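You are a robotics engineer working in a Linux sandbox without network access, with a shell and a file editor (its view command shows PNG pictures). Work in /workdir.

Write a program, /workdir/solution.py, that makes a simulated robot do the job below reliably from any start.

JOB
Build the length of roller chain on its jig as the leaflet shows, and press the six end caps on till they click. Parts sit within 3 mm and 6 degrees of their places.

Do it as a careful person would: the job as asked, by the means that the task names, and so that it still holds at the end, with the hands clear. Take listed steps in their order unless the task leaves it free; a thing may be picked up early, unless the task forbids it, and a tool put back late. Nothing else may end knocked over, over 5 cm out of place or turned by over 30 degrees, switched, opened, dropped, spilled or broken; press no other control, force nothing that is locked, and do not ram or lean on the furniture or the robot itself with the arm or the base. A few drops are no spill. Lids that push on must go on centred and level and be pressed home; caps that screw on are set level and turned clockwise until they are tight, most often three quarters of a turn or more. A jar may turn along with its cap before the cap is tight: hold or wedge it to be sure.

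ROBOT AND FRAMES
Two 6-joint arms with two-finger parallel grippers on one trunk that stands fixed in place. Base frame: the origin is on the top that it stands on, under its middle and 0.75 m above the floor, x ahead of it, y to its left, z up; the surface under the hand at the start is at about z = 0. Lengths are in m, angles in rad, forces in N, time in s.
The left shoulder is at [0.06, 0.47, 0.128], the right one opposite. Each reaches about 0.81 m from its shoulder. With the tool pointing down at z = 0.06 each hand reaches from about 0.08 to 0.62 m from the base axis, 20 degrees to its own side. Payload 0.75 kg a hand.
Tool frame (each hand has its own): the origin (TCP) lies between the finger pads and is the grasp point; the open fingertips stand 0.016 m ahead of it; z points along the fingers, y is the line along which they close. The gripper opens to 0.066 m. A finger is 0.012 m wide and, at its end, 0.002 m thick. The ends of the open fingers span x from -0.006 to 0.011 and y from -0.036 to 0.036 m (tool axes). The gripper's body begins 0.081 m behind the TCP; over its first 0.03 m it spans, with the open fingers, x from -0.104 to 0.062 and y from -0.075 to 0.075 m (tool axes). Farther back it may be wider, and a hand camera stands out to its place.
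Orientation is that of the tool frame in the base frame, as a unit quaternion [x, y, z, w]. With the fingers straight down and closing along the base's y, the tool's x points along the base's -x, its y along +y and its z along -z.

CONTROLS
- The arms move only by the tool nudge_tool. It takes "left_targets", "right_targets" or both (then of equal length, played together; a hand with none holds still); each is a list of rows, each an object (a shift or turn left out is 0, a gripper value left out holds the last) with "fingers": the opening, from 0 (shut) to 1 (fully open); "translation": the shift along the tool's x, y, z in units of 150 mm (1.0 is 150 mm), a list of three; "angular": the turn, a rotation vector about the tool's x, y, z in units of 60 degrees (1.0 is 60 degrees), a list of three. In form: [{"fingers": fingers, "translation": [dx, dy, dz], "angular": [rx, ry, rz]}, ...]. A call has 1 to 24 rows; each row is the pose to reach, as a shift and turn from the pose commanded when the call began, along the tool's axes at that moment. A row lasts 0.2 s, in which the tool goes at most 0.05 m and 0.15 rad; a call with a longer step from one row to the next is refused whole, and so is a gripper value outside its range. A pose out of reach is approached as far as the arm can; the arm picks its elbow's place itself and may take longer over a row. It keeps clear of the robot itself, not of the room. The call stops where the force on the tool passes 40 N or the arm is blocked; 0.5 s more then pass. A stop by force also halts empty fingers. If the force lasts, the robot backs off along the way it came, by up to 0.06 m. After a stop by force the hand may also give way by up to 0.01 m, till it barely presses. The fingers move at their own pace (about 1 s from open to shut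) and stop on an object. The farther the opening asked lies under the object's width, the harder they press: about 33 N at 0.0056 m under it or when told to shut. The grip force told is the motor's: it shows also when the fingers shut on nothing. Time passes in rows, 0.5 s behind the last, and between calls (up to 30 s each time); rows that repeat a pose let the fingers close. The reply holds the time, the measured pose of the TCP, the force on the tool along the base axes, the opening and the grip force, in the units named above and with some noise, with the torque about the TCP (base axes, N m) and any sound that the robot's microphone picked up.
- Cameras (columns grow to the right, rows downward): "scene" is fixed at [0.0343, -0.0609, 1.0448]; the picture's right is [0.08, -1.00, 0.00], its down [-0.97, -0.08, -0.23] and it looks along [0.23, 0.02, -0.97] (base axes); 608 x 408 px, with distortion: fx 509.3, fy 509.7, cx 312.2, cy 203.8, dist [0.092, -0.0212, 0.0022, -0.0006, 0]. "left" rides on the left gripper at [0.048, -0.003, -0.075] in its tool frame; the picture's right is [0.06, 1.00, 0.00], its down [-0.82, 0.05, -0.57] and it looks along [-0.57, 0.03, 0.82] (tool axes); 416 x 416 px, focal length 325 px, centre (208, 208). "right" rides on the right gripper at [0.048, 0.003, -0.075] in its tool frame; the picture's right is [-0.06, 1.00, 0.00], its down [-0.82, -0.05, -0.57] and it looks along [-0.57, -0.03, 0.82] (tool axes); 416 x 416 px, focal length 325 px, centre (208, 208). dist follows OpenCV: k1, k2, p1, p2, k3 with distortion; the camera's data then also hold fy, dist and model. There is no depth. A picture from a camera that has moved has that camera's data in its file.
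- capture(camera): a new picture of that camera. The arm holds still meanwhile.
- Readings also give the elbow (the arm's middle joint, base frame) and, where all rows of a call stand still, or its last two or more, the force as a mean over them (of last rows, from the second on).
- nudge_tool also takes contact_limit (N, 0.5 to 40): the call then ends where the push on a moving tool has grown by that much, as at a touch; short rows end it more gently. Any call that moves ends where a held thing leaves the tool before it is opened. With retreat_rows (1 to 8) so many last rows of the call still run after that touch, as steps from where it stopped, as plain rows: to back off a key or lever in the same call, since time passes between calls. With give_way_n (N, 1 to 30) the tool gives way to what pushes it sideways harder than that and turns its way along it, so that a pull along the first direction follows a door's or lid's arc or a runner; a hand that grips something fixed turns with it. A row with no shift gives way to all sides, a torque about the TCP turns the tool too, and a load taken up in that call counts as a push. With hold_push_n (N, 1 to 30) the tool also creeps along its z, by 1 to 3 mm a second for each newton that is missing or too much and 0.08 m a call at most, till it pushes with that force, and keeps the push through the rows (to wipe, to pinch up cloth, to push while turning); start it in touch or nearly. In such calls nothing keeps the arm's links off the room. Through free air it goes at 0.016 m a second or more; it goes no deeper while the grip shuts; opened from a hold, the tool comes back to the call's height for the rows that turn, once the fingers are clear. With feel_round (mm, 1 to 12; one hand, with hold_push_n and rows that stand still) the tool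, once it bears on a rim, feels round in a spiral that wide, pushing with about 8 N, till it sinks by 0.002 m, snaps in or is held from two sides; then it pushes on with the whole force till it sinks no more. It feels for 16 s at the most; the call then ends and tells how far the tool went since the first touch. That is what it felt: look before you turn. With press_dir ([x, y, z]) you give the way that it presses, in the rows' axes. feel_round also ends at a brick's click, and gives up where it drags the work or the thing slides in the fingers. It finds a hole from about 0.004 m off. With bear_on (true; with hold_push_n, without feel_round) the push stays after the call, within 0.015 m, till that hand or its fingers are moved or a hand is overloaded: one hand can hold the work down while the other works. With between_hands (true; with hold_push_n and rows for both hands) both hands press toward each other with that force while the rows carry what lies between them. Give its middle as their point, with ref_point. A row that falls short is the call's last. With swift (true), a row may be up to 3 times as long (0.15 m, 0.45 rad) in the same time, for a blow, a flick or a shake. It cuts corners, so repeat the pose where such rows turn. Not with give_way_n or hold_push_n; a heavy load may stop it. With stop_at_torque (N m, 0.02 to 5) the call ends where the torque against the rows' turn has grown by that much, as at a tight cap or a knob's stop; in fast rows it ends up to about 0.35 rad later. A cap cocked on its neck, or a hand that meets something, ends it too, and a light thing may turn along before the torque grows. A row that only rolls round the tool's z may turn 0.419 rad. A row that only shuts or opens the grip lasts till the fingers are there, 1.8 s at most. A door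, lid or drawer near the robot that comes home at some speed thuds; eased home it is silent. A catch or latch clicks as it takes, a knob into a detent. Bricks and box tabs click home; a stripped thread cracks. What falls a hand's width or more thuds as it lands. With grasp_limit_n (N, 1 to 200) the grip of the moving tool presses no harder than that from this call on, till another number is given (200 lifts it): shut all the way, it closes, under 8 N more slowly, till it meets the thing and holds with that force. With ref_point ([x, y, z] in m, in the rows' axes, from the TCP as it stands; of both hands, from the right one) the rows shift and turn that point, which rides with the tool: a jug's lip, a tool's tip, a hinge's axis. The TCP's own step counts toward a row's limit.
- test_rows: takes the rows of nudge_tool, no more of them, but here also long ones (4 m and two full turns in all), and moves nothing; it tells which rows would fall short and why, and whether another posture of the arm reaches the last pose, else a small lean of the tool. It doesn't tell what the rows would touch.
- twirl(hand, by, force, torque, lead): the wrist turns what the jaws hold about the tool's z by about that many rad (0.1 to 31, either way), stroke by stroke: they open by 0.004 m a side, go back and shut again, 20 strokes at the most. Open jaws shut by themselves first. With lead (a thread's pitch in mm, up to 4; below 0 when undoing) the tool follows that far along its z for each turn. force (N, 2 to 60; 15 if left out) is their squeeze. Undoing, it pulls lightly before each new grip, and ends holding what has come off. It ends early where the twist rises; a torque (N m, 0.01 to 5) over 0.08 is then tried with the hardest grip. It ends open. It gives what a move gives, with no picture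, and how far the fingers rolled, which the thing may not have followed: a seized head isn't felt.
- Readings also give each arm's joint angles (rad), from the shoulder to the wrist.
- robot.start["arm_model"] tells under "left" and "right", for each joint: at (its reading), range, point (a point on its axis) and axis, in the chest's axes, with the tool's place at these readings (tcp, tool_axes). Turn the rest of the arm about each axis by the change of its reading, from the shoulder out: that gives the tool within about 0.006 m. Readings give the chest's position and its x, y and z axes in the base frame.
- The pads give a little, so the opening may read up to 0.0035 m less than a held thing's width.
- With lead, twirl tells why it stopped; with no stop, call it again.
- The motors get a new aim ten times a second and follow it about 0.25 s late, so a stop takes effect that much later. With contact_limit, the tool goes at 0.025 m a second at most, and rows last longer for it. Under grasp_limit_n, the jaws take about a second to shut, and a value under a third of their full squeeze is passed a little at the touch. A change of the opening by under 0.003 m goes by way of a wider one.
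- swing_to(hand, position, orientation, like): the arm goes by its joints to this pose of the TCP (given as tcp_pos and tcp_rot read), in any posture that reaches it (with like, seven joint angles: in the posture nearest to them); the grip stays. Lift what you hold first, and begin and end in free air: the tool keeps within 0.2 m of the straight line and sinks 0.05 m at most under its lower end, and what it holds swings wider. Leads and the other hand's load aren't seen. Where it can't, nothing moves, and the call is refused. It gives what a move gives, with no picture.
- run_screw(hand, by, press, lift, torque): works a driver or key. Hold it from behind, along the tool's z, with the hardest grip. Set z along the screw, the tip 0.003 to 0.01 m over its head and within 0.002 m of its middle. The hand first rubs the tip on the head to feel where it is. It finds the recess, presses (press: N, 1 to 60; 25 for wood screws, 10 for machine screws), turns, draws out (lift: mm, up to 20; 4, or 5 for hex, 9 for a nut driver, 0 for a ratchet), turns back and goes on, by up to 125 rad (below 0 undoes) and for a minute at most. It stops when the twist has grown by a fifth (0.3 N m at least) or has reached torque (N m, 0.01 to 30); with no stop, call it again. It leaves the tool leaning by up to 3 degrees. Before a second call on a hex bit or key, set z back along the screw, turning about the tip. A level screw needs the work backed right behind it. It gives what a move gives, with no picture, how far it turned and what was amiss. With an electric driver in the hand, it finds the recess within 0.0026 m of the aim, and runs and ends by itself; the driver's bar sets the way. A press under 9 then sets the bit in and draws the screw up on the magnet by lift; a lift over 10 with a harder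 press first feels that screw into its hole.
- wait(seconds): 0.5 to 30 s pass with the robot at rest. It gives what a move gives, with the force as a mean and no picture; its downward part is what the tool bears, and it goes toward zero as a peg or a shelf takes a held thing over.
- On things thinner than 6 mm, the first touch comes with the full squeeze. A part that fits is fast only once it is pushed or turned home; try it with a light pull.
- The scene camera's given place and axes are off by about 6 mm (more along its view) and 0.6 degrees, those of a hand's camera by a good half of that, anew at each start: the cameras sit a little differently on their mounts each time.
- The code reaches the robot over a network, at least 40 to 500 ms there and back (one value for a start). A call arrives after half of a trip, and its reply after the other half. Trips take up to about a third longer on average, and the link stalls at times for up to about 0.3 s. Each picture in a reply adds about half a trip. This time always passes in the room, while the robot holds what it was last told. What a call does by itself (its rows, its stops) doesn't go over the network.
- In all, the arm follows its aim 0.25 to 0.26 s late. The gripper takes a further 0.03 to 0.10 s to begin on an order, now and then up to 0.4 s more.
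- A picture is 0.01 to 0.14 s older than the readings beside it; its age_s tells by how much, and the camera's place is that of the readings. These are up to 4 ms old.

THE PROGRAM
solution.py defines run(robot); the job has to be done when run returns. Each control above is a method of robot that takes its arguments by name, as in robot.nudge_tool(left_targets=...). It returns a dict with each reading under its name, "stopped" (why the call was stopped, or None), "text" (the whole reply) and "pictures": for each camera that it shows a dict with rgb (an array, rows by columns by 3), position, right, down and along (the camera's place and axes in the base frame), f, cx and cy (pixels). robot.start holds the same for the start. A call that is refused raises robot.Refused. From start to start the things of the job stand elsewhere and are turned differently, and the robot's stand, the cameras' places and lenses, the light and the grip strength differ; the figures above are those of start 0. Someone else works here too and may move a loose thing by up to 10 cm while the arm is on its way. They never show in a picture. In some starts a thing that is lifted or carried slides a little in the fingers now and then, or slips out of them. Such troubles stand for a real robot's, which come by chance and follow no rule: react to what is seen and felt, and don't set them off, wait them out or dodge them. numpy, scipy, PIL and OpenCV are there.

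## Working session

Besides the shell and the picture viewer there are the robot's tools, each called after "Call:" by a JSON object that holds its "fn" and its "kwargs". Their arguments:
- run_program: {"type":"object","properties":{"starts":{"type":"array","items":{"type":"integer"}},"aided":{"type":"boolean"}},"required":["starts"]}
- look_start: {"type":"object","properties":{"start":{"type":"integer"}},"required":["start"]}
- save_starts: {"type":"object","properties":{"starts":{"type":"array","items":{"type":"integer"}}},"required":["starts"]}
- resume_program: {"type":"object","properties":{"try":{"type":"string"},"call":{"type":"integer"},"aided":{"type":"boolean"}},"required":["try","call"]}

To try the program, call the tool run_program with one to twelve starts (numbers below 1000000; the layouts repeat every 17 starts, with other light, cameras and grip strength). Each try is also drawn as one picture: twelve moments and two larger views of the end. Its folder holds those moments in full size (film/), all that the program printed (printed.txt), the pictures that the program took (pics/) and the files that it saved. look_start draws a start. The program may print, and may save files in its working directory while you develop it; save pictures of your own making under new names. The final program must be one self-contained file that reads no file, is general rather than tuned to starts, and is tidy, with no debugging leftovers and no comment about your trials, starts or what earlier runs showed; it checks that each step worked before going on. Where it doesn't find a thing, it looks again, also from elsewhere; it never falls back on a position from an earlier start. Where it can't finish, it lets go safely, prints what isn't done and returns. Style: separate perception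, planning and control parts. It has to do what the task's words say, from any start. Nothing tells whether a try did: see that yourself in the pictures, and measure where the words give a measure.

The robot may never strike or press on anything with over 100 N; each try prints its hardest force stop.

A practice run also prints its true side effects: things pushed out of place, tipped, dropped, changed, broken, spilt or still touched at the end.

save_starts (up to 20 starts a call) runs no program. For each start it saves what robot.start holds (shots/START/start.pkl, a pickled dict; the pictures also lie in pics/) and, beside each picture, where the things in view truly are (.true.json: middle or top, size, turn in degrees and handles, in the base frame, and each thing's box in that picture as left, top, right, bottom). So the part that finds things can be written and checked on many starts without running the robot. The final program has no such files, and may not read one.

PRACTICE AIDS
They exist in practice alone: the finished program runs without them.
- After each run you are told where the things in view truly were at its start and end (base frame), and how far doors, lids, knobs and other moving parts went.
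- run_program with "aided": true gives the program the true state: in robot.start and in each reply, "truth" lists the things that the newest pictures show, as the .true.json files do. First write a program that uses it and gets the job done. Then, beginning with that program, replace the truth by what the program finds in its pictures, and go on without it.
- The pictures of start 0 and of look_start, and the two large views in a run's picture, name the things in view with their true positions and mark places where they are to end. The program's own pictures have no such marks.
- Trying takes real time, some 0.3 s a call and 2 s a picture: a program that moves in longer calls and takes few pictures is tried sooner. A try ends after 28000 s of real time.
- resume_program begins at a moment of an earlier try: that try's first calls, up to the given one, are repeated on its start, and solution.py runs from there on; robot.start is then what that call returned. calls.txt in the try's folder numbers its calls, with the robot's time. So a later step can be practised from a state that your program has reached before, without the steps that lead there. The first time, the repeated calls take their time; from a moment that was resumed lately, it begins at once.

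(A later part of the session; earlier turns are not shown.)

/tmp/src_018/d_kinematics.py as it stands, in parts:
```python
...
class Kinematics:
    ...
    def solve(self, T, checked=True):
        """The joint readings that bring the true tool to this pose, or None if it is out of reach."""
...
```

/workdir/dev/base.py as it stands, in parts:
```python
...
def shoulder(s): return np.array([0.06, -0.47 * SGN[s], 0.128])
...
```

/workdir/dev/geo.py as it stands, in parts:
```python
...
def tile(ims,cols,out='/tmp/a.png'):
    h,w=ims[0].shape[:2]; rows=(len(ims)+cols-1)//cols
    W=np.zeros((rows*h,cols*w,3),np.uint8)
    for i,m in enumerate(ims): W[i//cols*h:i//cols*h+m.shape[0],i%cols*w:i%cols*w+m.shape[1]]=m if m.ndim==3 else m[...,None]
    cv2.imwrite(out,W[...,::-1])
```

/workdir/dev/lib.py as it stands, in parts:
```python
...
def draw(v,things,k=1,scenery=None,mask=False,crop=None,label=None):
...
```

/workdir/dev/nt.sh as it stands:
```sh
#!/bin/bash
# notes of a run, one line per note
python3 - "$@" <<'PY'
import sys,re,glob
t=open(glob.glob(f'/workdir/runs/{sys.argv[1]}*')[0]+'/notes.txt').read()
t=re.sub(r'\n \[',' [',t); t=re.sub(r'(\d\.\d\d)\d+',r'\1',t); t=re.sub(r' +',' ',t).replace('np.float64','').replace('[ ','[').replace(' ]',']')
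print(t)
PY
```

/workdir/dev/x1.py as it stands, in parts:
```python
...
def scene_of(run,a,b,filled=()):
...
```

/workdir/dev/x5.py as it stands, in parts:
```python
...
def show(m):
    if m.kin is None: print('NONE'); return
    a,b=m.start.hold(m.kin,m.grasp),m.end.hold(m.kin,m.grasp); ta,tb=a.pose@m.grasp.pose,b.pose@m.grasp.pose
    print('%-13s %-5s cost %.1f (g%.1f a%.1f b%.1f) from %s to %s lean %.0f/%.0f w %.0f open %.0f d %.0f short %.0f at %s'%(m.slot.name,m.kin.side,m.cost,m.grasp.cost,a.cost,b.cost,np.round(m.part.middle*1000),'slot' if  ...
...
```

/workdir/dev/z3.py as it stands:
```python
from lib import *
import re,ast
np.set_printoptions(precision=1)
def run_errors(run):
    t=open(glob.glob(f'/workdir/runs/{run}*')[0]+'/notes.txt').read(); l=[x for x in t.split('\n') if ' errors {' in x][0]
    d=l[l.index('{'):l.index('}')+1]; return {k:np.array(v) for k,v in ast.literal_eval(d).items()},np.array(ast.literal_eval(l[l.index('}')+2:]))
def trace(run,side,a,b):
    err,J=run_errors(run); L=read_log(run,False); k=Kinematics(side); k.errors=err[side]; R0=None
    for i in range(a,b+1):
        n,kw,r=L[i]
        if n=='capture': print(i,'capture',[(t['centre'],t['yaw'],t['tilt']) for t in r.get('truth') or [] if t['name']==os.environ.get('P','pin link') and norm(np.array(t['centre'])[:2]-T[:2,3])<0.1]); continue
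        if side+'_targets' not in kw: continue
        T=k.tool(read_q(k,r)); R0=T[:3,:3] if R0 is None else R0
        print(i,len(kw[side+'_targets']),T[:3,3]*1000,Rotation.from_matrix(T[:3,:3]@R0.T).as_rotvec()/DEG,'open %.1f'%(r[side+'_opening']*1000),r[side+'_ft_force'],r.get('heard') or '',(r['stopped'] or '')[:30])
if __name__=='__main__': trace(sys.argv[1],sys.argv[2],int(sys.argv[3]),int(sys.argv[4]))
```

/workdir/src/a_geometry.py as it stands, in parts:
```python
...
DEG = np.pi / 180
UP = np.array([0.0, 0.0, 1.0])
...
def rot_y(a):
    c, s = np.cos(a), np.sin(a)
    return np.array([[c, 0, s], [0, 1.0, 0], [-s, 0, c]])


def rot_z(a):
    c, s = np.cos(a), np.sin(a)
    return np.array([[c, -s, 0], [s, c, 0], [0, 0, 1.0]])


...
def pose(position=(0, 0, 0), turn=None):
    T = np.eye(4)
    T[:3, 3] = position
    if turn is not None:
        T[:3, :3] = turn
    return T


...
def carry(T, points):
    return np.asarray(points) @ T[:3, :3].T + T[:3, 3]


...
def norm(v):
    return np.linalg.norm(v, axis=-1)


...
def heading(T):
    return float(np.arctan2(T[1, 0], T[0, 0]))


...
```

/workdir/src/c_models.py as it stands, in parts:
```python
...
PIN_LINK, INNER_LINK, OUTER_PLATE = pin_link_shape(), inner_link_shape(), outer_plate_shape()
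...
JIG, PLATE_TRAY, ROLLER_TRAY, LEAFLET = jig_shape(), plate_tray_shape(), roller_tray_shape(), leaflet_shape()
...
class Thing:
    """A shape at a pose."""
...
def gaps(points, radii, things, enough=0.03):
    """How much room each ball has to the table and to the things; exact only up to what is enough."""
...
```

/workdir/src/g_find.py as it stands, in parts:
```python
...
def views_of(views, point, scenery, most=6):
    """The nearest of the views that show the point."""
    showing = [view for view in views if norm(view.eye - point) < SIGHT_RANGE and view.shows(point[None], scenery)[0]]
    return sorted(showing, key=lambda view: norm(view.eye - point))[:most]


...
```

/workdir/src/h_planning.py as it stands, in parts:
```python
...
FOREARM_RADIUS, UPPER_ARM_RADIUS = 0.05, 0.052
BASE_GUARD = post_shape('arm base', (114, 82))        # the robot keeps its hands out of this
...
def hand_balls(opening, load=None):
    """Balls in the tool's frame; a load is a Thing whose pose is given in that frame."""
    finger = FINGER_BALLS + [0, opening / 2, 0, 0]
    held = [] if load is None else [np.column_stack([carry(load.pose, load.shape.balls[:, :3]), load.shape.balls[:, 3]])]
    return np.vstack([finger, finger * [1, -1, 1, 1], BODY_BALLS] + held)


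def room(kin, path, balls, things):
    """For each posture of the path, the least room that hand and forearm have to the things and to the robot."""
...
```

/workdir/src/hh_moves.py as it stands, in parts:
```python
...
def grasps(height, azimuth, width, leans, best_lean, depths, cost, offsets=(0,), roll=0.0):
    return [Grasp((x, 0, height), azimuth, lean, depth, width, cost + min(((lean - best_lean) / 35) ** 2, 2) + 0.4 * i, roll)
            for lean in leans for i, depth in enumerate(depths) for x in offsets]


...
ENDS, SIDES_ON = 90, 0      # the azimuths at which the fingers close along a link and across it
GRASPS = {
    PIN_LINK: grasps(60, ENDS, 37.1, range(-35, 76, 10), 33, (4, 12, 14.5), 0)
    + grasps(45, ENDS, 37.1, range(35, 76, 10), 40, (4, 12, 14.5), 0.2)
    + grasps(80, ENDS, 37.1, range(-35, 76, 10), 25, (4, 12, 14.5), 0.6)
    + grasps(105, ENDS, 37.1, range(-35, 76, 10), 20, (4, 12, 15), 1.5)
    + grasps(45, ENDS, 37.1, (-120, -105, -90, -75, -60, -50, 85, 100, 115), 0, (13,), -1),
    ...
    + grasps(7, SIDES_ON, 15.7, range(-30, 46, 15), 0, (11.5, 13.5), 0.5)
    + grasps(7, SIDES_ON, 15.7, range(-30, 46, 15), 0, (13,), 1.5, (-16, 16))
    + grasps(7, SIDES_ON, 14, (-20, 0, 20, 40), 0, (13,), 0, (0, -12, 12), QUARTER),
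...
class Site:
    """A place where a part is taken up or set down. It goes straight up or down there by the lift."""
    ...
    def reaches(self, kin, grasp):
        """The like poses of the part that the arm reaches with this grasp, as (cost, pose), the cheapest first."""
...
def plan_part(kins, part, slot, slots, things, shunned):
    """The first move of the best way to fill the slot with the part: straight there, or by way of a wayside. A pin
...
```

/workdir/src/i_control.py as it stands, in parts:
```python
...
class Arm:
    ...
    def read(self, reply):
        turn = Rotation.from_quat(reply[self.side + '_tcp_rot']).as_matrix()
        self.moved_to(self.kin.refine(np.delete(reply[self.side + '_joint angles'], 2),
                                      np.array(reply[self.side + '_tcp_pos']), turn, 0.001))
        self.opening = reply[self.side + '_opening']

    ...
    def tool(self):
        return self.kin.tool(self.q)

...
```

```bash
cd /workdir/dev; cat > y8.py <<'E'
from x5 import *
kins,V,sc=scene_of('022_start146',449,518,(0,1,2,4))
print([(t.shape.name,t.middle*1000,round(heading(t.pose)/DEG)) for t in sc.loose+sc.trays+[sc.jig] if t.shape in (INNER_LINK,PLATE_TRAY,JIG)])
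p=[t for t in sc.loose if t.shape is INNER_LINK][0]
vs=views_of(V,p.middle,[t for t in sc.things if t is not p])[:4]
tile([draw(v,[p],2,scenery=sc.things,crop=(p.middle,500)) for v in vs],4)
things=[t for t in sc.things if t is not p]
site=Site(p.shape,p.pose,things)
for k in kins:
  for g in GRASPS[INNER_LINK]:
    r=site.reaches(k,g)
    for c,T in r:
        q=k.solve(T@g.pose); 
        b=hand_balls(g.width+0.008)
        chain=k.chain(q); read=carry(chain[0],b[:,:3]); guards=[Thing(BASE_GUARD, pose([*k.shoulder[:2], 0.1]))]
        upper=rot_z(k.sign * q[0]) @ rot_y(q[1]) @ UP; along=np.clip((read-k.shoulder)@upper,0,0.3)[:,None]
        print(k.side,'w%.0f lean %.0f'%(g.width*1000,np.arccos(-(T@g.pose)[2,2])/DEG),'c %.1f'%c,'things %.0f guard %.0f upper %.0f all %.0f'%(gaps(carry(k.tool(q),b[:,:3]),b[:,3],things).min()*1000,gaps(read+0.1*UP,b[:,3],guards).min()*1000,((norm(read-k.shoulder-along*upper)-b[:,3]).min()-UPPER_ARM_RADIUS)*1000,room(k,[q],b,things)[0]*1000),q)
E
python y8.py | sort -k13 -n -r | head -30
```

```text
left w47 lean 5 c 0.0 things -42 guard -46 upper -20 all -46 [ 1.  -0.7  2.9  0.1  0.9  2.1]
left w47 lean 5 c 0.0 things -38 guard -47 upper -15 all -47 [ 1.  -0.7  2.9  0.1  0.9 -1. ]
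left w47 lean 5 c 0.0 things -38 guard -45 upper -16 all -45 [ 1.  -0.7  2.9  0.1  0.9 -1. ]
left w47 lean 5 c 0.0 things -25 guard -46 upper -9 all -46 [ 1.2 -0.6  2.8 -0.1  0.9  2.5]
left w47 lean 5 c 0.0 things -25 guard -44 upper -9 all -44 [ 1.2 -0.6  2.8 -0.1  0.9  2.5]
left w47 lean 5 c 0.0 things -21 guard -45 upper 1 all -45 [ 1.3 -0.5  2.8 -0.1  0.9 -0.7]
left w47 lean 5 c 0.0 things -20 guard -44 upper 1 all -44 [ 1.3 -0.6  2.8 -0.1  0.9 -0.7]
left w47 lean 45 c 0.0 things -6 guard -26 upper 61 all -26 [ 1.6  0.1  2.5 -0.3  1.2 -0.2]
left w47 lean 45 c 0.0 things -6 guard -25 upper 62 all -25 [ 1.6  0.1  2.5 -0.3  1.3 -0.2]
left w47 lean 35 c 0.0 things -6 guard -28 upper 47 all -28 [ 1.6 -0.   2.6 -0.2  1.2 -0.2]
left w47 lean 35 c 0.0 things -5 guard -27 upper 48 all -27 [ 1.6 -0.   2.6 -0.2  1.2 -0.2]
left w47 lean 25 c 0.2 things -6 guard -36 upper 5 all -36 [ 1.5 -0.2  2.7 -0.2  1.1  2.8]
left w47 lean 25 c 0.2 things -4 guard -36 upper 6 all -36 [ 1.5 -0.2  2.7 -0.2  1.1  2.8]
left w47 lean 25 c 0.0 things -6 guard -33 upper 35 all -33 [ 1.5 -0.2  2.7 -0.2  1.1 -0.3]
left w47 lean 25 c 0.0 things -4 guard -32 upper 35 all -32 [ 1.5 -0.2  2.7 -0.2  1.1 -0.3]
left w47 lean 15 c 0.0 things -9 guard -43 upper -5 all -43 [ 1.4 -0.4  2.8 -0.2  1.   2.7]
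left w47 lean 15 c 0.0 things -7 guard -42 upper -4 all -42 [ 1.4 -0.4  2.8 -0.2  1.   2.7]
left w47 lean 15 c 0.0 things -5 guard -38 upper 19 all -38 [ 1.4 -0.4  2.8 -0.2  1.  -0.4]
left w47 lean 15 c 0.0 things -5 guard -38 upper 19 all -38 [ 1.4 -0.4  2.8 -0.2  1.  -0.4]
left w16 lean 30 c 0.8 things -6 guard -24 upper 11 all -24 [ 0.8 -0.1  2.6  0.2  1.1 -2.9]
left w16 lean 30 c 0.8 things -5 guard -23 upper 12 all -23 [ 0.8 -0.1  2.6  0.2  1.1 -2.9]
left w16 lean 30 c 0.5 things -5 guard -37 upper 2 all -37 [ 0.8 -0.2  2.7  0.2  1.1 -2.9]
left w16 lean 30 c 0.0 things -6 guard -21 upper 41 all -21 [ 0.8 -0.1  2.6  0.2  1.1  0.2]
left w16 lean 30 c 0.0 things -5 guard -33 upper 30 all -33 [ 0.8 -0.2  2.7  0.2  1.1  0.3]
left w16 lean 30 c 0.0 things -5 guard -20 upper 41 all -20 [ 0.8 -0.1  2.6  0.2  1.1  0.2]
left w16 lean 30 c 0.0 things -0 guard -6 upper 54 all -6 [ 0.7 -0.1  2.6  0.2  1.1  0.2]
left w16 lean 15 c 0.0 things -9 guard -33 upper -10 all -33 [ 0.9 -0.4  2.8  0.1  1.  -2.7]
left w16 lean 15 c 0.0 things -7 guard -33 upper -9 all -33 [ 0.9 -0.4  2.8  0.1  1.  -2.7]
left w16 lean 15 c 0.0 things -7 guard -22 upper -2 all -22 [ 0.8 -0.3  2.7  0.1  1.  -2.8]
left w16 lean 15 c 0.0 things -5 guard -32 upper 23 all -32 [ 0.9 -0.4  2.8  0.1  1.   0.4]
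```

View /tmp/a.png

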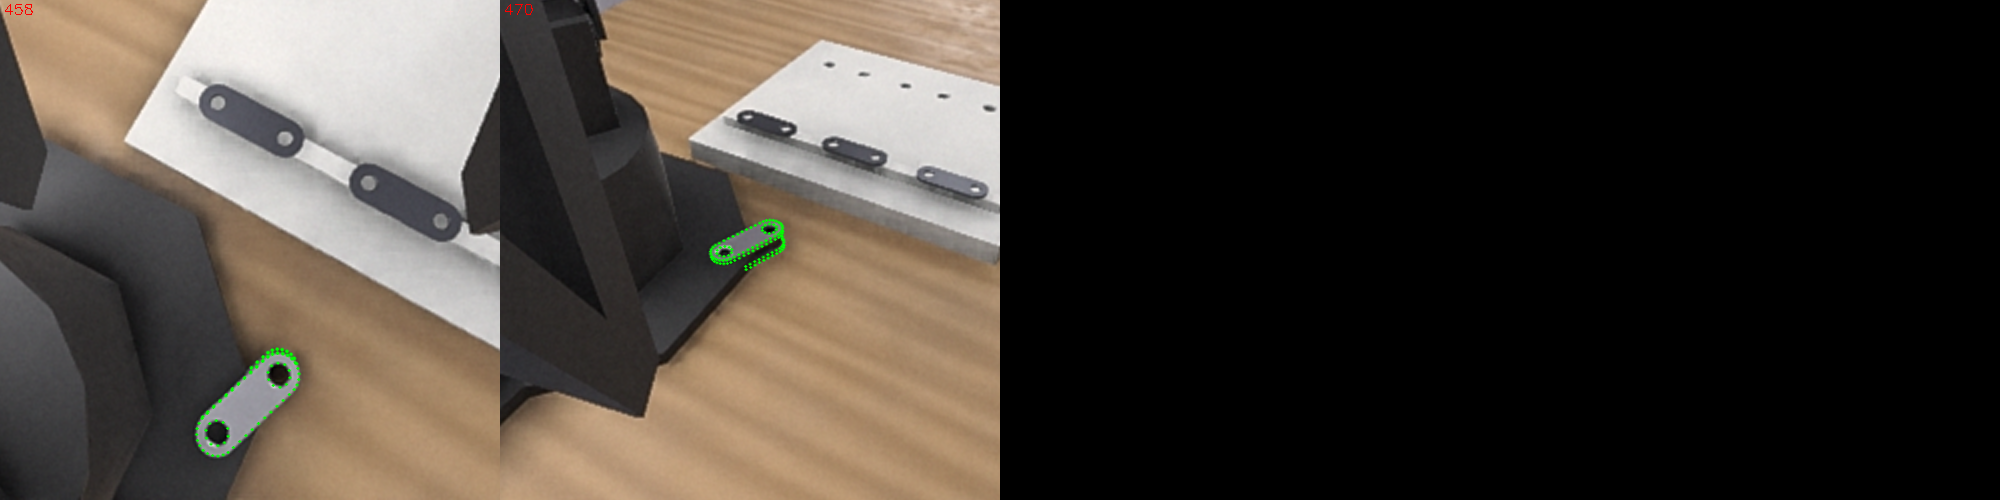

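```bash
cd /workdir/dev; python y8.py > /tmp/o; head -1 /tmp/o; tail -n +2 /tmp/o | sort -k14,14 -n -r | head -12
```

```text
[('inner link', array([104.5, 373.6,   6.8]), 157), ('plate tray', array([258.7, 348. ,  12. ]), -93), ('jig', array([256.7,  48.1,  10. ]), -90)]
left w16 lean 30 c 0.0 things -0 guard -6 upper 54 all -6 [ 0.7 -0.1  2.6  0.2  1.1  0.2]
left w16 lean 15 c 0.0 things -1 guard -17 upper 34 all -17 [ 0.8 -0.3  2.7  0.1  1.   0.4]
left w16 lean 30 c 0.0 things -5 guard -20 upper 41 all -20 [ 0.8 -0.1  2.6  0.2  1.1  0.2]
left w16 lean 30 c 0.0 things -6 guard -21 upper 41 all -21 [ 0.8 -0.1  2.6  0.2  1.1  0.2]
left w16 lean 15 c 0.0 things -7 guard -22 upper -2 all -22 [ 0.8 -0.3  2.7  0.1  1.  -2.8]
left w16 lean 30 c 0.8 things -5 guard -23 upper 12 all -23 [ 0.8 -0.1  2.6  0.2  1.1 -2.9]
left w16 lean 30 c 0.8 things -6 guard -24 upper 11 all -24 [ 0.8 -0.1  2.6  0.2  1.1 -2.9]
left w47 lean 45 c 0.0 things -6 guard -25 upper 62 all -25 [ 1.6  0.1  2.5 -0.3  1.3 -0.2]
left w47 lean 45 c 0.0 things -6 guard -26 upper 61 all -26 [ 1.6  0.1  2.5 -0.3  1.2 -0.2]
left w47 lean 35 c 0.0 things -5 guard -27 upper 48 all -27 [ 1.6 -0.   2.6 -0.2  1.2 -0.2]
left w47 lean 35 c 0.0 things -6 guard -28 upper 47 all -28 [ 1.6 -0.   2.6 -0.2  1.2 -0.2]
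left w16 lean 0 c 0.0 things -7 guard -30 upper 14 all -30 [ 1.  -0.6  2.8 -0.   0.9  0.6]
```

```bash
cd /workdir/dev; for r in $(ls /workdir/runs | grep "^019\|^022"); do echo "== $r: $(./nt.sh $r | grep "SETBACK" | sed 's/SETBACK//' | cut -c1-70 | tr '\n' ';')"; done
```

```text
== 019_start119: #224  something has moved: pin link;#373  something has moved: pin link;#600  the fingers did not close on the inner link;#749  no inner link is found within reach;#860  no inner link is found within reach;
== 019_start121: 
== 019_start122: #187  something has moved: pin link;#374  the pin link is not where it was;#492  the pin link is not where it was;
== 019_start124: 
== 019_start126: 
== 019_start127: #191  something has moved: pin link;#373  no pin link is found within reach;#510  no pin link is found within reach;#652  no pin link is found within reach;#794  no pin link is found within reach;
== 019_start128: 
== 019_start129: #212  the pin link lies badly in the fingers;#554  the roller is not where it was;#626  the roller is not where it was;#698  the roller is not where it was;#768  the roller is not where it was;
== 019_start130: #3  no free way;#504  the roller lies badly in the fingers;
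== 019_start133: #236  the inner link is not where it was;#514  the roller is not where it was;#589  the roller is not where it was;#662  the roller is not where it was;#735  the roller is not where it was;
== 022_start136: #314  the fingers do not get down to the inner link;
== 022_start137: 
== 022_start138: #955  the end cap is not where it was;
== 022_start139: #12  stopped on the way;
== 022_start140: 
== 022_start142: #170  the pin link lies badly in the fingers;#856  the end cap is not where it was;
== 022_start144: #164  stopped on the way up;#749  the fingers do not get down to the roller;
== 022_start146: #238  the inner link is not where it was;#322  stopped on the way up;#448  no inner link is found within reach;#518  no inner link is found within reach;#591  no inner link is found within reach;
== 022_start148: 
== 022_start150: #707  roller 6 is not in its place;#836  stopped while lifting;
== 022_start151: #216  the fingers do not get down to the pin link;#639  roller 2 is not in its place;
== 022_start152: #239  the inner link is not where it was;#377  stopped on the way up;
```

```bash
cd /workdir/dev; python - <<'E'
p='/workdir/src/hh_moves.py'; s=open(p).read()
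s=s.replace("grasps(7, SIDES_ON, 15.7, range(-30, 46, 15), 0, (13,), 1.5, (-16, 16))","grasps(7, SIDES_ON, 15.7, range(-60, 61, 15), 0, (13,), 1.5, (-16, 16))")
open(p,'w').write(s)
E
cat > y9.py <<'E'
from x5 import *
kins,V,sc=scene_of('022_start146',449,518,(0,1,2,4))
p=[t for t in sc.loose if t.shape is INNER_LINK][0]
show(plan_part(kins,p,sc.slots[3],sc.slots,sc.things,[]))
E
python y9.py; ./nt.sh 022_start144 | sed -n '/#14[0-9] /,/#239/p' | cut -c1-180 | head -20; ./nt.sh 022_start136 | grep -B5 "#314 SET"; P="inner link" python z3.py 022_start136 left 296 314
```

```text
NONE
#145 found [3, 2, 3, 6, 6] 2
#150 side 0.49 [0.6 0. 0. -0.1 -0.2 -0.1]
#150 MOVE pin link 1 left 1.3 [229.5 480.3 30.2] slot w 37.1 lean 45 at [0. 0. 45.] deep 12.0
#153 close 0.53 0.59 89 [-0.6 0.4 0.2 0.1 0.2 -0.1]
#162 take miss [-0.3 -0.7 -0.2] open 36.0
#164 !! stopped in row 1 (left hand): the held thing left the tool; the commanded pose is now the measured one []
#164 SETBACK stopped on the way up
#239 seat pin link 1 0.05 0.05 3.5
#288 slid 4.92 [0.3 0.3 1.]
#296 seat pin link 3 0.67 0.67 0.5
#300 side 0.53 [-0.3 0.3 0.1 0.1 -0.1 -0.1]
#300 MOVE inner link 1 right 2.7 [217.9 81.7 8.4] slot w 47.4 lean 65 at [0. 0. 7.] deep 13.5
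#304 close 0.56 0.7 62 [0.2 -1. -0.6 -0.2 0.1 0.]
#314 SETBACK the fingers do not get down to the inner linkTraceback (most recent call last):
  File "/workdir/dev/z3.py", line 15, in <module>
    if __name__=='__main__': trace(sys.argv[1],sys.argv[2],int(sys.argv[3]),int(sys.argv[4]))
                             ~~~~~^^^^^^^^^^^^^^^^^^^^^^^^^^^^^^^^^^^^^^^^^^^^^^^^^^^^^^^^^^^
  File "/workdir/dev/z3.py", line 11, in trace
    if n=='capture': print(i,'capture',[(t['centre'],t['yaw'],t['tilt']) for t in r.get('truth') or [] if t['name']==os.environ.get('P','pin link') and norm(np.array(t['centre'])[:2]-T[:2,3])<0.1]); continue
                                                                                                                                                                                       ^
UnboundLocalError: cannot access local variable 'T' where it is not associated with a value
```

```bash
cd /workdir/dev; sed -n 7,15p z3.py; P="inner link" python z3.py 022_start136 right 301 314; echo; python z3.py 022_start144 left 151 166; ./nt.sh 022_start144 | sed -n '/#239/,/#288/p' | cut -c1-150
```

```text
def trace(run,side,a,b):
    err,J=run_errors(run); L=read_log(run,False); k=Kinematics(side); k.errors=err[side]; R0=None
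    for i in range(a,b+1):
        n,kw,r=L[i]
        if n=='capture': print(i,'capture',[(t['centre'],t['yaw'],t['tilt']) for t in r.get('truth') or [] if t['name']==os.environ.get('P','pin link') and norm(np.array(t['centre'])[:2]-T[:2,3])<0.1]); continue
        if side+'_targets' not in kw: continue
        T=k.tool(read_q(k,r)); R0=T[:3,:3] if R0 is None else R0
        print(i,len(kw[side+'_targets']),T[:3,3]*1000,Rotation.from_matrix(T[:3,:3]@R0.T).as_rotvec()/DEG,'open %.1f'%(r[side+'_opening']*1000),r[side+'_ft_force'],r.get('heard') or '',(r['stopped'] or '')[:30])
if __name__=='__main__': trace(sys.argv[1],sys.argv[2],int(sys.argv[3]),int(sys.argv[4]))
301 24 [213.3  71.1 196. ] [0. 0. 0.] open 65.9 [5.8, 17.0, 2.7]  
302 3 [218.1  73.2 201. ] [  2.6   3.8 -10.7] open 65.9 [3.9, 12.5, 1.2]  
303 12 [219.   74.1  52.6] [  3.5   3.6 -10.9] open 65.9 [0.7, 0.7, 3.0]  
304 capture [([0.216, 0.083, 0.008], 177.0, 90)]
305 6 [218.2  75.4  32.3] [  3.3   3.8 -10.6] open 65.9 [0.8, 0.7, 3.4]  
306 6 [219.4  75.5  27.5] [  3.4   3.3 -10.3] open 65.9 [-1.1, -3.2, 6.1]  
307 2 [219.3  75.5  27.5] [  3.5   3.5 -10.5] open 65.9 [-0.2, -1.4, 0.1]  
308 2 [219.   75.7  27.6] [  3.5   3.9 -10.9] open 65.9 [-2.1, -4.4, 0.4]  
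309 2 [218.4  76.1  27.5] [  3.6   3.8 -10.5] open 65.9 [1.2, 1.8, 0.2]  
310 9 [218.2  76.6  27.5] [  3.4   4.  -10.1] open 65.9 [-5.0, -17.9, 12.2]  
311 2 [217.8  76.   27.2] [  3.1   4.3 -10.5] open 65.9 [-1.4, -3.4, -0.2]  
312 2 [217.9  76.1  27.3] [  3.1   4.2 -10.4] open 65.9 [-2.2, -6.6, -1.3]  
313 2 [218.   76.2  27.4] [  3.1   4.2 -10.4] open 65.9 [-2.5, -5.5, -1.1]  
314 8 [218.3  76.5  27.1] [  3.    4.2 -10.1] open 65.9 [-3.9, -16.9, 11.2]  

151 22 [211.3 477.9 204.8] [0. 0. 0.] open 45.1 [8.4, 0.7, 1.8]  
152 11 [210.3 477.6  59.6] [-0.2  0.6 -0.2] open 45.1 [1.0, 0.6, 4.0]  
153 capture [([0.231, 0.48, 0.031], -83.0, 74)]
154 4 [211.1 476.7  42.5] [-0.5  0.4 -0.3] open 45.1 [1.9, 0.7, 4.7]  
155 5 [211.5 476.5  36.8] [-0.7  0.3 -0.3] open 45.1 [2.4, -0.4, 4.2]  
156 2 [213.7 477.3  35.4] [-0.6 -0.4 -0.4] open 45.1 [1.2, 0.4, 1.4]  
157 2 [213.7 477.2  35.4] [-0.6 -0.4 -0.6] open 45.1 [4.7, -0.5, -1.2]  
158 2 [213.4 477.3  35.5] [-0.6 -0.4 -0.7] open 45.1 [4.4, 0.3, -4.6]  
159 2 [212.8 477.2  35.7] [-0.4 -0.2 -1. ] open 45.1 [2.1, -1.0, -2.8]  
160 2 [212.8 477.6  35.7] [ 0.  -0.2 -0.3] open 45.1 [0.3, -0.1, -0.6]  
161 5 [211.2 477.4  32.9] [-0.1  0.9 -0.5] open 45.1 [-2.5, 0.6, 2.6]  
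162 2 [210.8 477.1  32.1] [-0.3  1.1 -0.6] open 36.0 [-4.4, 0.8, 3.5]  
163 8 [210.9 476.9  60.2] [-0.5  1.1 -0.7] open 13.6 [0.7, -0.5, -6.2]  
164 15 [210.9 476.7  61.2] [-0.6  1.  -0.8] open 0.0 [-0.2, -0.1, 1.9]  stopped in row 1 (left hand): 
165 2 [210.9 476.7  61.1] [-0.6  1.  -0.8] open 0.0 [1.1, -1.0, 0.8]  
166 14 [211.6 476.6 202.7] [-0.4  1.2 -1. ] open 0.0 [0.5, 1.5, -5.5]  
#239 seat pin link 1 0.05 0.05 3.5
#239 found [2, 2, 3, 6, 6] 2
#274 found [2, 2, 3, 6, 6] 2
#316 side 0.54 [0.9 -1.1 -0.2 -1.8 -0.1 0.2]
#316 MOVE pin link 1 left 2.8 [226.5 471. 28.7] slot w 37.1 lean 65 at [0. 0. 45.] deep 14.5
#319 close 0.55 0.58 101 [-0.6 0.2 0.1 0. 0.2 -0.1]
#330 take miss [-1.1 -0.4 -0.9] open 36.0
#336 in hand 0.75 [-2.1 0.1 0.5 2.7 -26.7 1.4]
#341 dip [[-1.1 -0.3 -4.1] [-1.1 -0.3 -4.2]]
#343 in hand 0.8 [-1.8 0.1 0.5 2.6 -26.8 1.8]
#343 enter [0. 0.] [[-0.5 -0.3 -8.8] [-0.4 -0.3 -8.8]]
#344 slid 1.13 [-1. -0.6 1.5]
#352 seat pin link 1 0.68 0.68 0.5
#356 side 0.72 [0. 0.2 0.1 0.1 -0.1 0.1]
#356 MOVE pin link 2 left 1.2 [185.8 263.4 72.6] slot w 37.1 lean 35 at [0. 0. 60.] deep 12.0
#360 close 0.67 0.56 69 [-0.2 0. -0.1 0. 0.1 -0.1]
#369 take miss [-0.6 -0.1 -0.6] open 36.0
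#375 in hand 0.84 [-1.3 0.1 -0.1 0. -1.1 0.3]
#378 dip [[0.4 -1.5 0.7] [0.5 -1.5 0.7]]
#380 in hand 0.74 [-1.1 0.1 -0.3 0.2 0.2 0.4]
#380 enter [0. 0.] [[2.4 -1.6 0.] [2.6 -1.6 0.]]
#382 in hand 0.81 [-1.2 0.1 -0.3 0.1 0.3 0.4]
#390 dip [[1.3 -1.2 0.5] [1.4 -1.2 0.6]]
#392 in hand 0.75 [-1.1 0.1 -0.3 0.2 0.5 0.4]
#392 enter [0. 0.] [[2.3 -1.1 0.] [2.6 -1.1 0.1]]
#394 in hand 0.79 [-1.1 0.2 -0.3 0.2 0.4 0.4]
#399 dip [[-1.5 0.3 -1.3] [-1.5 0.3 -1.4]]
#401 in hand 0.65 [-1.3 0.1 -0.4 0.2 0.7 0.4]
#401 enter [0. 0.] [[-0.3 0. -5.5] [-0.4 0. -5.8]]
#402 slid 4.43 [-0.8 -0.5 1.9]
#410 seat pin link 2 0.7 0.7 0.5
#414 side 0.69 [0. -0.2 -0.6 -0.1 -0. -0.]
#414 MOVE pin link 3 left 0.2 [152.3 148.9 72.4] slot w 37.1 lean 45 at [0. 0. 45.] deep 4.0
#417 close 0.69 0.71 58 [0.1 -0. 0.3 0. -0. -0.1]
#426 take miss [-0.6 1. -0.9] open 36.0
#431 in hand 0.85 [-1.5 0.2 0. 0.4 -1. -0.3]
#435 dip [[-0.1 0.5 -5.5] [-0.4 0.5 -5.4]]
#437 in hand 0.8 [-1.6 0.2 -0. 0.4 -0.9 -0.4]
#437 enter [0. 0.] [[0.1 0.1 -8.5] [-0.2 0.1 -8.2]]
#438 slid 1.87 [-0.4 -0.4 2.]
#446 seat pin link 3 0.71 0.71 0.5
#450 side 0.73 [-0.1 -0.1 0.2 -0. 0. 0.3]
#450 MOVE inner link 1 left 0.9 [281.6 356.2 22.5] slot w 47.4 lean 45 at [0. 0. 7.] deep 13.5
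#454 close 0.75 0.79 77 [-0.1 -0.1 -0.2 -0.1 0.2 -0.2]
#463 take miss [2.3 0.9 0.5] open 45.8
#468 in hand 0.72 [-1.2 -0.1 1.6 -0.6 0.4 -1.2]
#475 dip [[0.5 -0.4 -6.5] [0.4 -0.4 -6.]]
#476 in hand 0.76 [-1.4 -0.1 1.9 0.1 0.3 -0.8]
#476 enter [0. 0.] [[0.6 -0.7 -7.] [0.9 -0.7 -6.6]]
#485 slid 128.95 [1.6 -0.3 1.6]
#493 seat inner link 1 0.36 0.36 -1.0
#497 side 0.85 [0.2 -0.2 0.2 0.2 -0.2 0.2]
#497 MOVE inner link 2 left 0.8 [405.4 206.9 7.3] slot w 47.4 lean 35 at [0. 0. 7.] deep 11.5
#500 close 0.83 0.78 90 [-0.2 0.2 -0.9 0.7 0.3 0.1]
#507 take miss [1.1 -0.8 1.5] open 46.19
#513 in hand 0.79 [-1.1 -0. 2.5 -0.1 -0. -0.1]
#518 dip [[1. -0.6 -6.6] [0.9 -0.6 -6.]]
#519 in hand 0.75 [-1.3 -0.1 2.8 0.1 -0.4 0.1]
#519 enter [0. 0.] [[1.3 -0.7 -7.2] [1.3 -0.7 -6.6]]
#528 slid 128.79 [1.5 -1. 13.5]
#536 seat inner link 2 0.44 0.44 -1.0
#541 side 0.89 [-0.2 -0.4 -0.9 0. -0.1 -0.1]
#541 MOVE outer plate 1 left 8.3 [208.3 492.4 16.2] [160. 0. 0.] w 47.4 lean 0 at [0. 0. 1.1] deep 15.6
#544 close 0.9 0.94 36 [0.1 0.1 -0.1 -0.1 -0. 0.1]
#556 take miss [1.5 -1.3 -0.5] open 46.19
#562 in hand 0.94 [-0. 0.1 -0.8 -0. -1.6 1.3]
#579 side 0.84 [-1.8 0.8 0.6 0.1 -0. 0.9]
#579 MOVE outer plate 1 left 2.6 [161.8 -0.8 1.7] slot w 15.7 lean 0 at [0. 0. 1.1] deep 15.6
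#582 close 0.83 0.84 64 [-0.1 -0.1 0.2 0.1 -0. 0.]
#592 take miss [0.4 -1. 0.3] open 15.0
#597 in hand 0.81 [-1.9 0.1 -0.3 -0.1 0.6 -0.1]
#605 dip [[0.1 -0.9 -5.8] [0.1 -0.9 -5.3]]
#607 in hand 0.57 [-1.9 0.1 -0.4 -0.1 0.9 -0.1]
#607 enter [0. 0.] [[0.5 -1.2 -11.2] [0.6 -1.2 -10.2]]
#611 slid 62.24 [-1.4 -0.1 0.6]
#619 seat outer plate 1 0.53 0.53 0.5
#623 side 0.72 [0.7 -1.5 0.7 -0. 0.1 -0.5]
#623 MOVE outer plate 2 left 1.3 [224.4 423.3 25.4] slot w 15.7 lean 0 at [0. 0. 1.1] deep 12.0
#626 close 0.76 0.84 64 [0.1 -0. 0. 0. 0.3 -0.1]
#632 take miss [-0.1 -0.6 -0.] open 15.0
#638 in hand 0.82 [-0.8 0.1 -0.1 0. 0.2 -0.1]
#644 dip [[1. -0.2 -9.3] [0.9 -0.2 -8.6]]
#645 in hand 0.66 [-0.8 0.1 -0.1 -0. 0.3 -0.1]
#645 enter [0. 0.] [[1.7 0.3 -9.2] [1.6 0.3 -8.4]]
#649 slid 56.18 [0.1 0.3 -1.7]
#657 seat outer plate 2 0.56 0.56 0.5
#661 side 0.79 [0.5 -1.3 -0.2 -0. -0.1 -0.6]
#661 MOVE outer plate 3 left 1.3 [226.1 353.4 24.9] slot w 15.7 lean 0 at [0. 0. 1.1] deep 12.0
#664 close 0.81 0.86 64 [-0. 0.2 0.1 -0. 0. 0.2]
#673 take miss [0.3 0.1 0.4] open 15.0
#679 in hand 0.78 [-0.2 0.1 0. -0. -0.1 -0.2]
#684 dip [[1. -0.7 -5.7] [1.2 -0.7 -6.3]]
#685 in hand 0.69 [-0.2 0.1 -0.2 -0. 0.1 -0.2]
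#685 enter [0. 0.] [[1.4 -1. -5.6] [1.5 -1. -6.2]]
#690 slid 67.04 [0.6 -0.7 0.8]
#698 seat outer plate 3 0.53 0.53 0.5
#702 side 0.8 [0.5 -0.2 0.5 0.1 -0.2 -0.1]
#702 MOVE roller 1 left 1.3 [218.2 -121.8 70.9] slot w 20.5 lean 35 at [0. 0. 96.] deep 4.0
#706 close 0.8 0.83 36 [-0.2 0. 0.4 -0.4 0. -0.5]
#710 take miss [-0.6 -0.5 -1.] open 19.59
#717 in hand 0.79 [-0.2 0.1 -0.9 0.1 0. 0.]
#720 dip [[0.9 -1. -4.5]]
#722 in hand 0.8 [-0.2 0.1 -1. 0.1 -0.2 0.1]
#722 enter [0. 0.] [[1.7 -1.8 -9.2]]
#729 slid 110.17 [0. 0.1 3.4]
#737 seat roller 1 0.73 0.73 -1.0
#741 side 0.82 [0.7 -0.5 0.3 -0.2 -0.2 2.9]
#741 MOVE roller 2 left 1.8 [277.4 -132.4 71.] slot w 20.5 lean 35 at [0. 0. 96.] deep 4.0
#745 close 0.82 0.81 36 [0. 0.1 0.4 -0.2 -0.1 2.8]
#749 SETBACK the fingers do not get down to the roller
#821 found [0, 0, 0, 5, 6] 2
#826 side 0.8 [0.1 -0.9 0.4 -0.1 -0. -0.9]
#826 MOVE roller 2 left 2.4 [277.2 -132.7 70.8] slot w 20.5 lean 45 at [0. 0. 96.] deep 4.0
#830 close 0.8 0.81 86 [-0.1 0.5 0.4 0.1 0.1 -0.4]
#836 take miss [0.2 -0.7 0.4] open 19.59
#841 in hand 0.74 [-0.8 0.1 -0. -0.6 0.7 -0.3]
#844 dip [[1.1 0.5 -5.9]]
#845 in hand 0.76 [-0.9 0.1 0.1 -0.6 0.7 -0.3]
#845 enter [0. 0.] [[2.3 0.4 -5.5]]
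#853 slid 114.01 [-0.9 0.1 2.8]
#861 seat roller 2 0.76 0.76 -1.0
#865 side 0.79 [0.3 -1. 0.4 -0.4 -0.1 0.1]
#865 MOVE roller 3 left 2.3 [206.5 -185.5 70.8] slot w 20.5 lean 45 at [0. 0. 96.] deep 4.0
#869 close 0.73 0.67 86 [-0.1 0.2 0.3 0.1 0.1 -0.1]
#873 take miss [0.1 -0.3 -0.2] open 19.2
#878 in hand 0.73 [-0. -0.1 -0.4 -0.3 -0.6 -0.3]
#882 dip [[0.8 -0.6 -6.4]]
#883 in hand 0.74 [-0. -0.1 -0.4 -0.3 -0.6 -0.3]
#883 enter [0. 0.] [[2.1 -0.4 -6.1]]
#891 slid 113.42 [-0.2 -0.5 1.5]
#899 seat roller 3 0.73 0.73 -1.0
#905 side 0.79 [-0.3 -0.4 0.3 -0.1 0. 3.]
#905 MOVE roller 4 right 2.0 [265.1 -196.3 70.8] slot w 20.5 lean 45 at [0. 0. 96.] deep 4.0
#908 close 0.76 0.7 86 [-0.1 -0.1 -0.2 -0. 0.1 -0.1]
#912 take miss [0.2 0.6 0.1] open 19.2
#917 in hand 0.69 [0.2 -0.1 -1.1 -1. 0.4 -0.7]
#925 dip [[0.3 0. -4.8]]
#927 in hand 0.75 [0.1 -0.1 -1.1 -0.9 0.4 -0.6]
#927 enter [0. 0.] [[-0.4 -0.1 -10.2]]
#934 slid 109.34 [0.9 0.2 3.1]
#942 seat roller 4 0.73 0.73 -1.0
#946 side 0.86 [-0.6 0. 0. -0.2 0.3 -3.4]
#946 MOVE roller 5 right 1.4 [194.5 -249. 70.8] slot w 20.5 lean 35 at [0. 0. 96.] deep 4.0
#950 close 0.85 0.79 36 [0.1 0.1 -0.1 0.1 -0.1 2.8]
#959 take miss [1.7 -0.7 -2.] open 19.59
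#966 in hand 0.68 [1.1 0.3 -2.5 0.2 0.2 0.1]
#969 dip [[0.9 0.9 0.2]]
#971 in hand 0.6 [1.2 0.3 -2.6 0.2 0.2 0.1]
#971 enter [0. 0.] [[1.3 3. 0.3]]
#973 in hand 0.65 [1.2 0.3 -2.6 0.1 0.1 0.1]
#982 dip [[0.7 -0.5 0.2]]
#984 in hand 0.71 [1.2 0.3 -2.6 0.1 0.1 0.1]
#984 enter [0. 0.] [[1.3 -1.3 -8.3]]
#991 slid 111.20 [1.4 -1.3 6.1]
#998 seat roller 5 0.7 0.7 -1.0
#1002 side 0.91 [-0.1 0.1 0.2 -0.1 0.1 3.6]
#1002 MOVE roller 6 right 1.0 [253.5 -259.8 70.9] slot w 20.5 lean 25 at [0. 0. 96.] deep 4.0
#1006 close 0.89 0.85 83 [0.1 0.1 0.2 0.2 0. -2.6]
#1014 take miss [-0.4 0.7 -0.3] open 19.2
#1019 in hand 0.73 [0.3 0.1 -0.4 0.3 -0.8 0.2]
#1022 dip [[1.4 0.5 -1.9]]
#1024 in hand 0.69 [0.3 0.1 -0.3 0.3 -0.8 0.2]
#1024 enter [0. 0.] [[1. 0.9 -7.1]]
#1032 slid 112.39 [-0.2 0.8 3.6]
#1039 seat roller 6 0.73 0.73 -1.0
#1044 side 0.85 [-0.1 -0.7 -0.3 -0.1 0. -0.4]
#1044 MOVE end cap 1 left 0.2 [117.6 -103.4 23.6] slot w 15.8 lean 20 at [0. 0. 8.5] deep 12.0
#1047 close 0.83 0.82 46 [0. -0.2 0.2 -0.1 0.1 -0.4]
#1052 take miss [1. -0.3 -0.3] open 15.0
#1057 in hand 0.8 [0.2 0.1 -0.6 0.1 -0.1 -0.]
#1060 dip [[0.6 -1. -4.6]]
#1062 in hand 0.84 [0.5 0.1 -1.1 0.2 -0.2 -0.1]
#1062 enter [0. 0.] [[2. -1.2 -7.7]]
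#1064 heard snap
#1064 press 8.0 [1.4 -1.1 -0.1]
#1072 seat end cap 1 0.73 0.73 -1.0
#1076 side 0.85 [0.1 -0.1 -0. -0.1 0.1 -0.6]
#1076 MOVE end cap 2 left 0.2 [164.1 -111.7 23.8] slot w 15.8 lean 20 at [0. 0. 8.5] deep 12.0
#1079 close 0.84 0.84 46 [-0.1 -0.3 0.1 -0.2 -0. 0.7]
#1105 take miss [-0.5 0.1 -2.3] open 15.0
#1110 in hand 0.83 [-1.9 0.1 -2.2 -0.1 -0.6 -0.1]
#1117 dip [[0.7 -1.2 -5.5]]
#1118 in hand 0.81 [-1.5 0.1 -2.9 -0.2 -0.8 -0.1]
#1118 enter [0. 0.] [[1.4 0.1 -5.]]
#1121 heard snap
#1121 press 11.00 [1.4 -2.9 -0.1]
#1129 seat end cap 2 0.76 0.76 -1.0
#1133 side 0.84 [0.1 -0.7 -0.5 -0.1 0. -0.8]
#1133 MOVE end cap 3 left 0.5 [106.1 -167.6 23.7] slot w 15.8 lean 30 at [0. 0. 8.5] deep 12.0
#1136 close 0.83 0.82 44 [-0.1 -0.2 0. -0.1 0. -0.4]
#1140 take miss [-0.2 -0.3 -1.2] open 15.0
#1145 in hand 0.77 [-0.9 0.1 -1.2 0.1 -0. -0.]
#1149 dip [[0.5 -0.3 -6.4]]
#1150 in hand 0.82 [-0.5 0.1 -2. -0.1 -0.1 0.]
#1150 enter [0. 0.] [[1.2 1.2 -6.]]
#1153 heard snap
#1153 press 11.00 [2.6 -1.1 -0.]
#1161 seat end cap 3 0.76 0.76 -1.0
#1166 side 0.88 [-0.4 -0.2 0.4 0.1 0.1 -0.1]
#1166 MOVE end cap 4 right 0.5 [151.8 -175.3 24.3] slot w 15.8 lean 30 at [0. 0. 8.5] deep 12.0
#1169 close 0.87 0.82 43 [0.2 0.3 -0.7 -0.2 -0. -0.6]
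#1180 take miss [0.9 0.7 0.4] open 14.7
#1186 in hand 0.7 [0.2 -0. 0.6 0.7 -0.5 -0.3]
#1198 dip [[1.1 0.2 -4.3]]
#1200 in hand 0.81 [0.4 -0.1 0.4 1.1 -0.3 -0.5]
#1200 enter [0. 0.] [[0.4 0.3 -8.3]]
#1203 heard snap
#1203 press 11.00 [2. 0.8 -0.8]
#1210 seat end cap 4 0.76 0.76 -1.0
#1214 side 0.9 [0.1 -0. 0.1 0. -0.1 0.4]
#1214 MOVE end cap 5 right 0.3 [94.4 -230.7 24.] slot w 15.8 lean 20 at [0. 0. 8.5] deep 12.0
#1217 close 0.89 0.86 46 [-0.4 -0.2 -0.1 -0. -0.1 -2.5]
#1227 take miss [-0.3 -0. -0.7] open 15.0
#1232 in hand 0.7 [-0.4 0. -0.4 -0. 0.5 0.]
#1237 dip [[0.1 1.1 -0.8]]
#1239 in hand 0.72 [-0.2 -0.1 -0.5 0.2 0.9 -0.1]
#1239 enter [0. 0.] [[-0.6 2.6 -3.5]]
#1241 in hand 0.71 [-0.4 0. -0.4 0.1 0.5 -0.1]
#1249 dip [[-0.2 1.4 1.2]]
#1251 in hand 0.7 [-0.3 -0. -0.4 0.1 0.5 -0.]
#1251 enter [0. 0.] [[0.4 3.3 -0.5]]
#1253 in hand 0.69 [-0.4 -0. -0.4 -0.1 0.5 0.]
#1257 dip [[-0.4 0. 1.5]]
#1259 in hand 0.72 [-0.2 -0.1 -0.6 0.2 0.9 -0.1]
#1259 enter [0. 0.] [[-0. 1.2 -4.6]]
#1264 heard snap
#1264 press 14.0 [0.8 1.9 -0.8]
#1271 seat end cap 5 0.75 0.75 -1.0
#1275 side 0.87 [0.3 0.1 -0.1 0.1 -0.1 -1.]
#1275 MOVE end cap 6 right 0.2 [140.7 -239.1 23.9] slot w 15.8 lean 20 at [0. 0. 8.5] deep 12.0
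#1278 close 0.88 0.88 46 [-0.2 -0.1 -0.2 -0.1 0. -3.4]
#1291 take miss [0. 1.1 0.8] open 14.7
#1296 in hand 0.7 [0.6 -0. 0.7 -0.2 0.1 0.1]
#1299 dip [[0.9 0.6 -7.4]]
#1300 in hand 0.73 [0.9 -0.1 0.2 -0.3 0.7 0.1]
#1300 enter [0. 0.] [[0.2 0.8 -6.7]]
#1302 heard snap
#1302 press 8.0 [1.6 1.8 -0.4]
#1309 seat end cap 6 0.77 0.77 -1.0
```

```bash
cd /workdir/dev; P="conveyor roller" python z3.py 022_start144 left 744 750; ./nt.sh 022_start151 | grep -B4 "#216 SET" | cut -c1-150;  python z3.py 022_start151 left 201 217
```

```text
744 6 [ 276.5 -132.   141.7] [0. 0. 0.] open 38.5 [4.6, -18.1, 2.8]  
745 capture [([0.207, -0.186, 0.07], -100.0, 0), ([0.278, -0.133, 0.07], -100.0, 0), ([0.266, -0.197, 0.07], -100.0, 0)]
746 4 [ 274.5 -131.3  130.3] [-0.9 -0.1  2.5] open 38.5 [2.1, -7.0, 4.2]  
747 7 [ 274.6 -130.3  124.8] [-0.9  0.1  2.9] open 38.5 [1.4, -4.0, 2.9]  
748 2 [ 275.  -130.1  124.9] [-0.8 -0.1  2.9] open 38.5 [1.9, -6.8, -1.4]  
749 8 [ 275.  -130.6  124.4] [-0.8  0.   3. ] open 38.5 [-0.3, -0.7, 2.3]  
750 2 [ 274.9 -130.8  125. ] [-0.9  0.   2.9] open 38.5 [-1.8, 7.1, -4.1]  
#191 seat pin link 2 0.62 0.62 0.5
#197 side 0.76 [0.6 0. -0.4 0. 0. -0.3]
#197 MOVE pin link 3 right 0.8 [392.3 -16.9 72.4] slot w 37.1 lean 35 at [0. 0. 45.] deep 12.0
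#201 close 0.78 0.83 55 [-0.3 0. 0.2 0. -0. 0.4]
#216 SETBACK the fingers do not get down to the pin linkTraceback (most recent call last):
  File "/workdir/dev/z3.py", line 15, in <module>
    if __name__=='__main__': trace(sys.argv[1],sys.argv[2],int(sys.argv[3]),int(sys.argv[4]))
                             ~~~~~^^^^^^^^^^^^^^^^^^^^^^^^^^^^^^^^^^^^^^^^^^^^^^^^^^^^^^^^^^^
  File "/workdir/dev/z3.py", line 11, in trace
    if n=='capture': print(i,'capture',[(t['centre'],t['yaw'],t['tilt']) for t in r.get('truth') or [] if t['name']==os.environ.get('P','pin link') and norm(np.array(t['centre'])[:2]-T[:2,3])<0.1]); continue
                                                                                                                                                                                       ^
UnboundLocalError: cannot access local variable 'T' where it is not associated with a value
```

```bash
cd /workdir/dev; sed -i 's/k.errors=err\[side\]; R0=None/k.errors=err[side]; R0=None; T=np.eye(4)/' z3.py; python z3.py 022_start151 right 200 217 | cut -c1-150; ./nt.sh 022_start151 | grep -A6 "#216 SET" | cut -c1-150
```

```text
200 10 [394.2 -18.9  84. ] [0. 0. 0.] open 55.0 [0.4, 0.7, 3.5]  
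201 capture [([0.394, -0.019, 0.073], -142.0, 0)]
202 4 [393.6 -20.5  65.3] [-0.2 -0.   0.5] open 55.0 [2.0, 1.3, 3.5]  
203 4 [394.3 -20.4  61.4] [ 0.2 -0.1  0.7] open 55.0 [0.8, 0.3, 4.0]  
204 2 [394.4 -20.7  61. ] [ 0.1 -0.2  0.7] open 55.0 [-4.3, -3.3, 0.6]  
205 2 [395.3 -20.7  61.6] [ 0.  -0.5  0.8] open 55.0 [-4.7, -5.2, 0.7]  
206 2 [395.6 -20.6  61.4] [ 0.1 -0.5  0.7] open 55.0 [-3.3, -3.0, 0.9]  
207 6 [393.6 -22.3  51.8] [-0.8  0.4  1. ] open 55.0 [-10.9, -10.0, 0.4]  
208 2 [393.8 -21.8  51.6] [-0.8  0.3  1. ] open 55.0 [-1.5, -2.1, 0.5]  
209 2 [394.7 -21.3  51.6] [-0.7  0.1  0.9] open 55.0 [-1.2, -0.4, 1.2]  
210 6 [394.8 -21.2  51.6] [-0.8 -0.   0.8] open 55.0 [0.2, -0.5, -2.3]  
211 2 [395.5 -20.4  51.1] [-0.7 -0.4  0.6] open 55.0 [5.7, 5.1, 1.4]  
212 2 [394.1 -21.5  49.2] [-0.9 -0.2  0.9] open 55.0 [5.9, 4.1, 1.4]  
213 2 [394.  -21.5  49.1] [-0.9 -0.2  0.9] open 55.0 [-5.0, -6.2, 0.5]  
214 2 [394.  -21.5  49.1] [-0.9 -0.2  0.9] open 55.0 [-5.2, -5.2, 0.3]  
215 2 [394.3 -21.5  48.9] [-1.  -0.2  0.9] open 55.0 [-1.9, -1.8, 1.2]  
216 7 [393.6 -21.1  50. ] [-1.  -0.1  0.9] open 55.0 [0.9, 0.4, -3.1]  
#216 SETBACK the fingers do not get down to the pin link
#295 found [1, 2, 3, 6, 6] 2
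#301 side 0.74 [-0.9 -0.4 0.2 -0. -0.1 -0.2]
#301 MOVE pin link 3 left 1.0 [391.5 -17.9 72.7] slot w 37.1 lean 35 at [0. 0. 45.] deep 12.0
#304 close 0.72 0.77 68 [0.7 -0.2 -0.4 0.2 0.1 0.1]
#308 take miss [0.3 0.1 -0.9] open 36.3
#313 in hand 0.83 [0.5 0.1 -0.5 1.6 -0.4 2.2]
```

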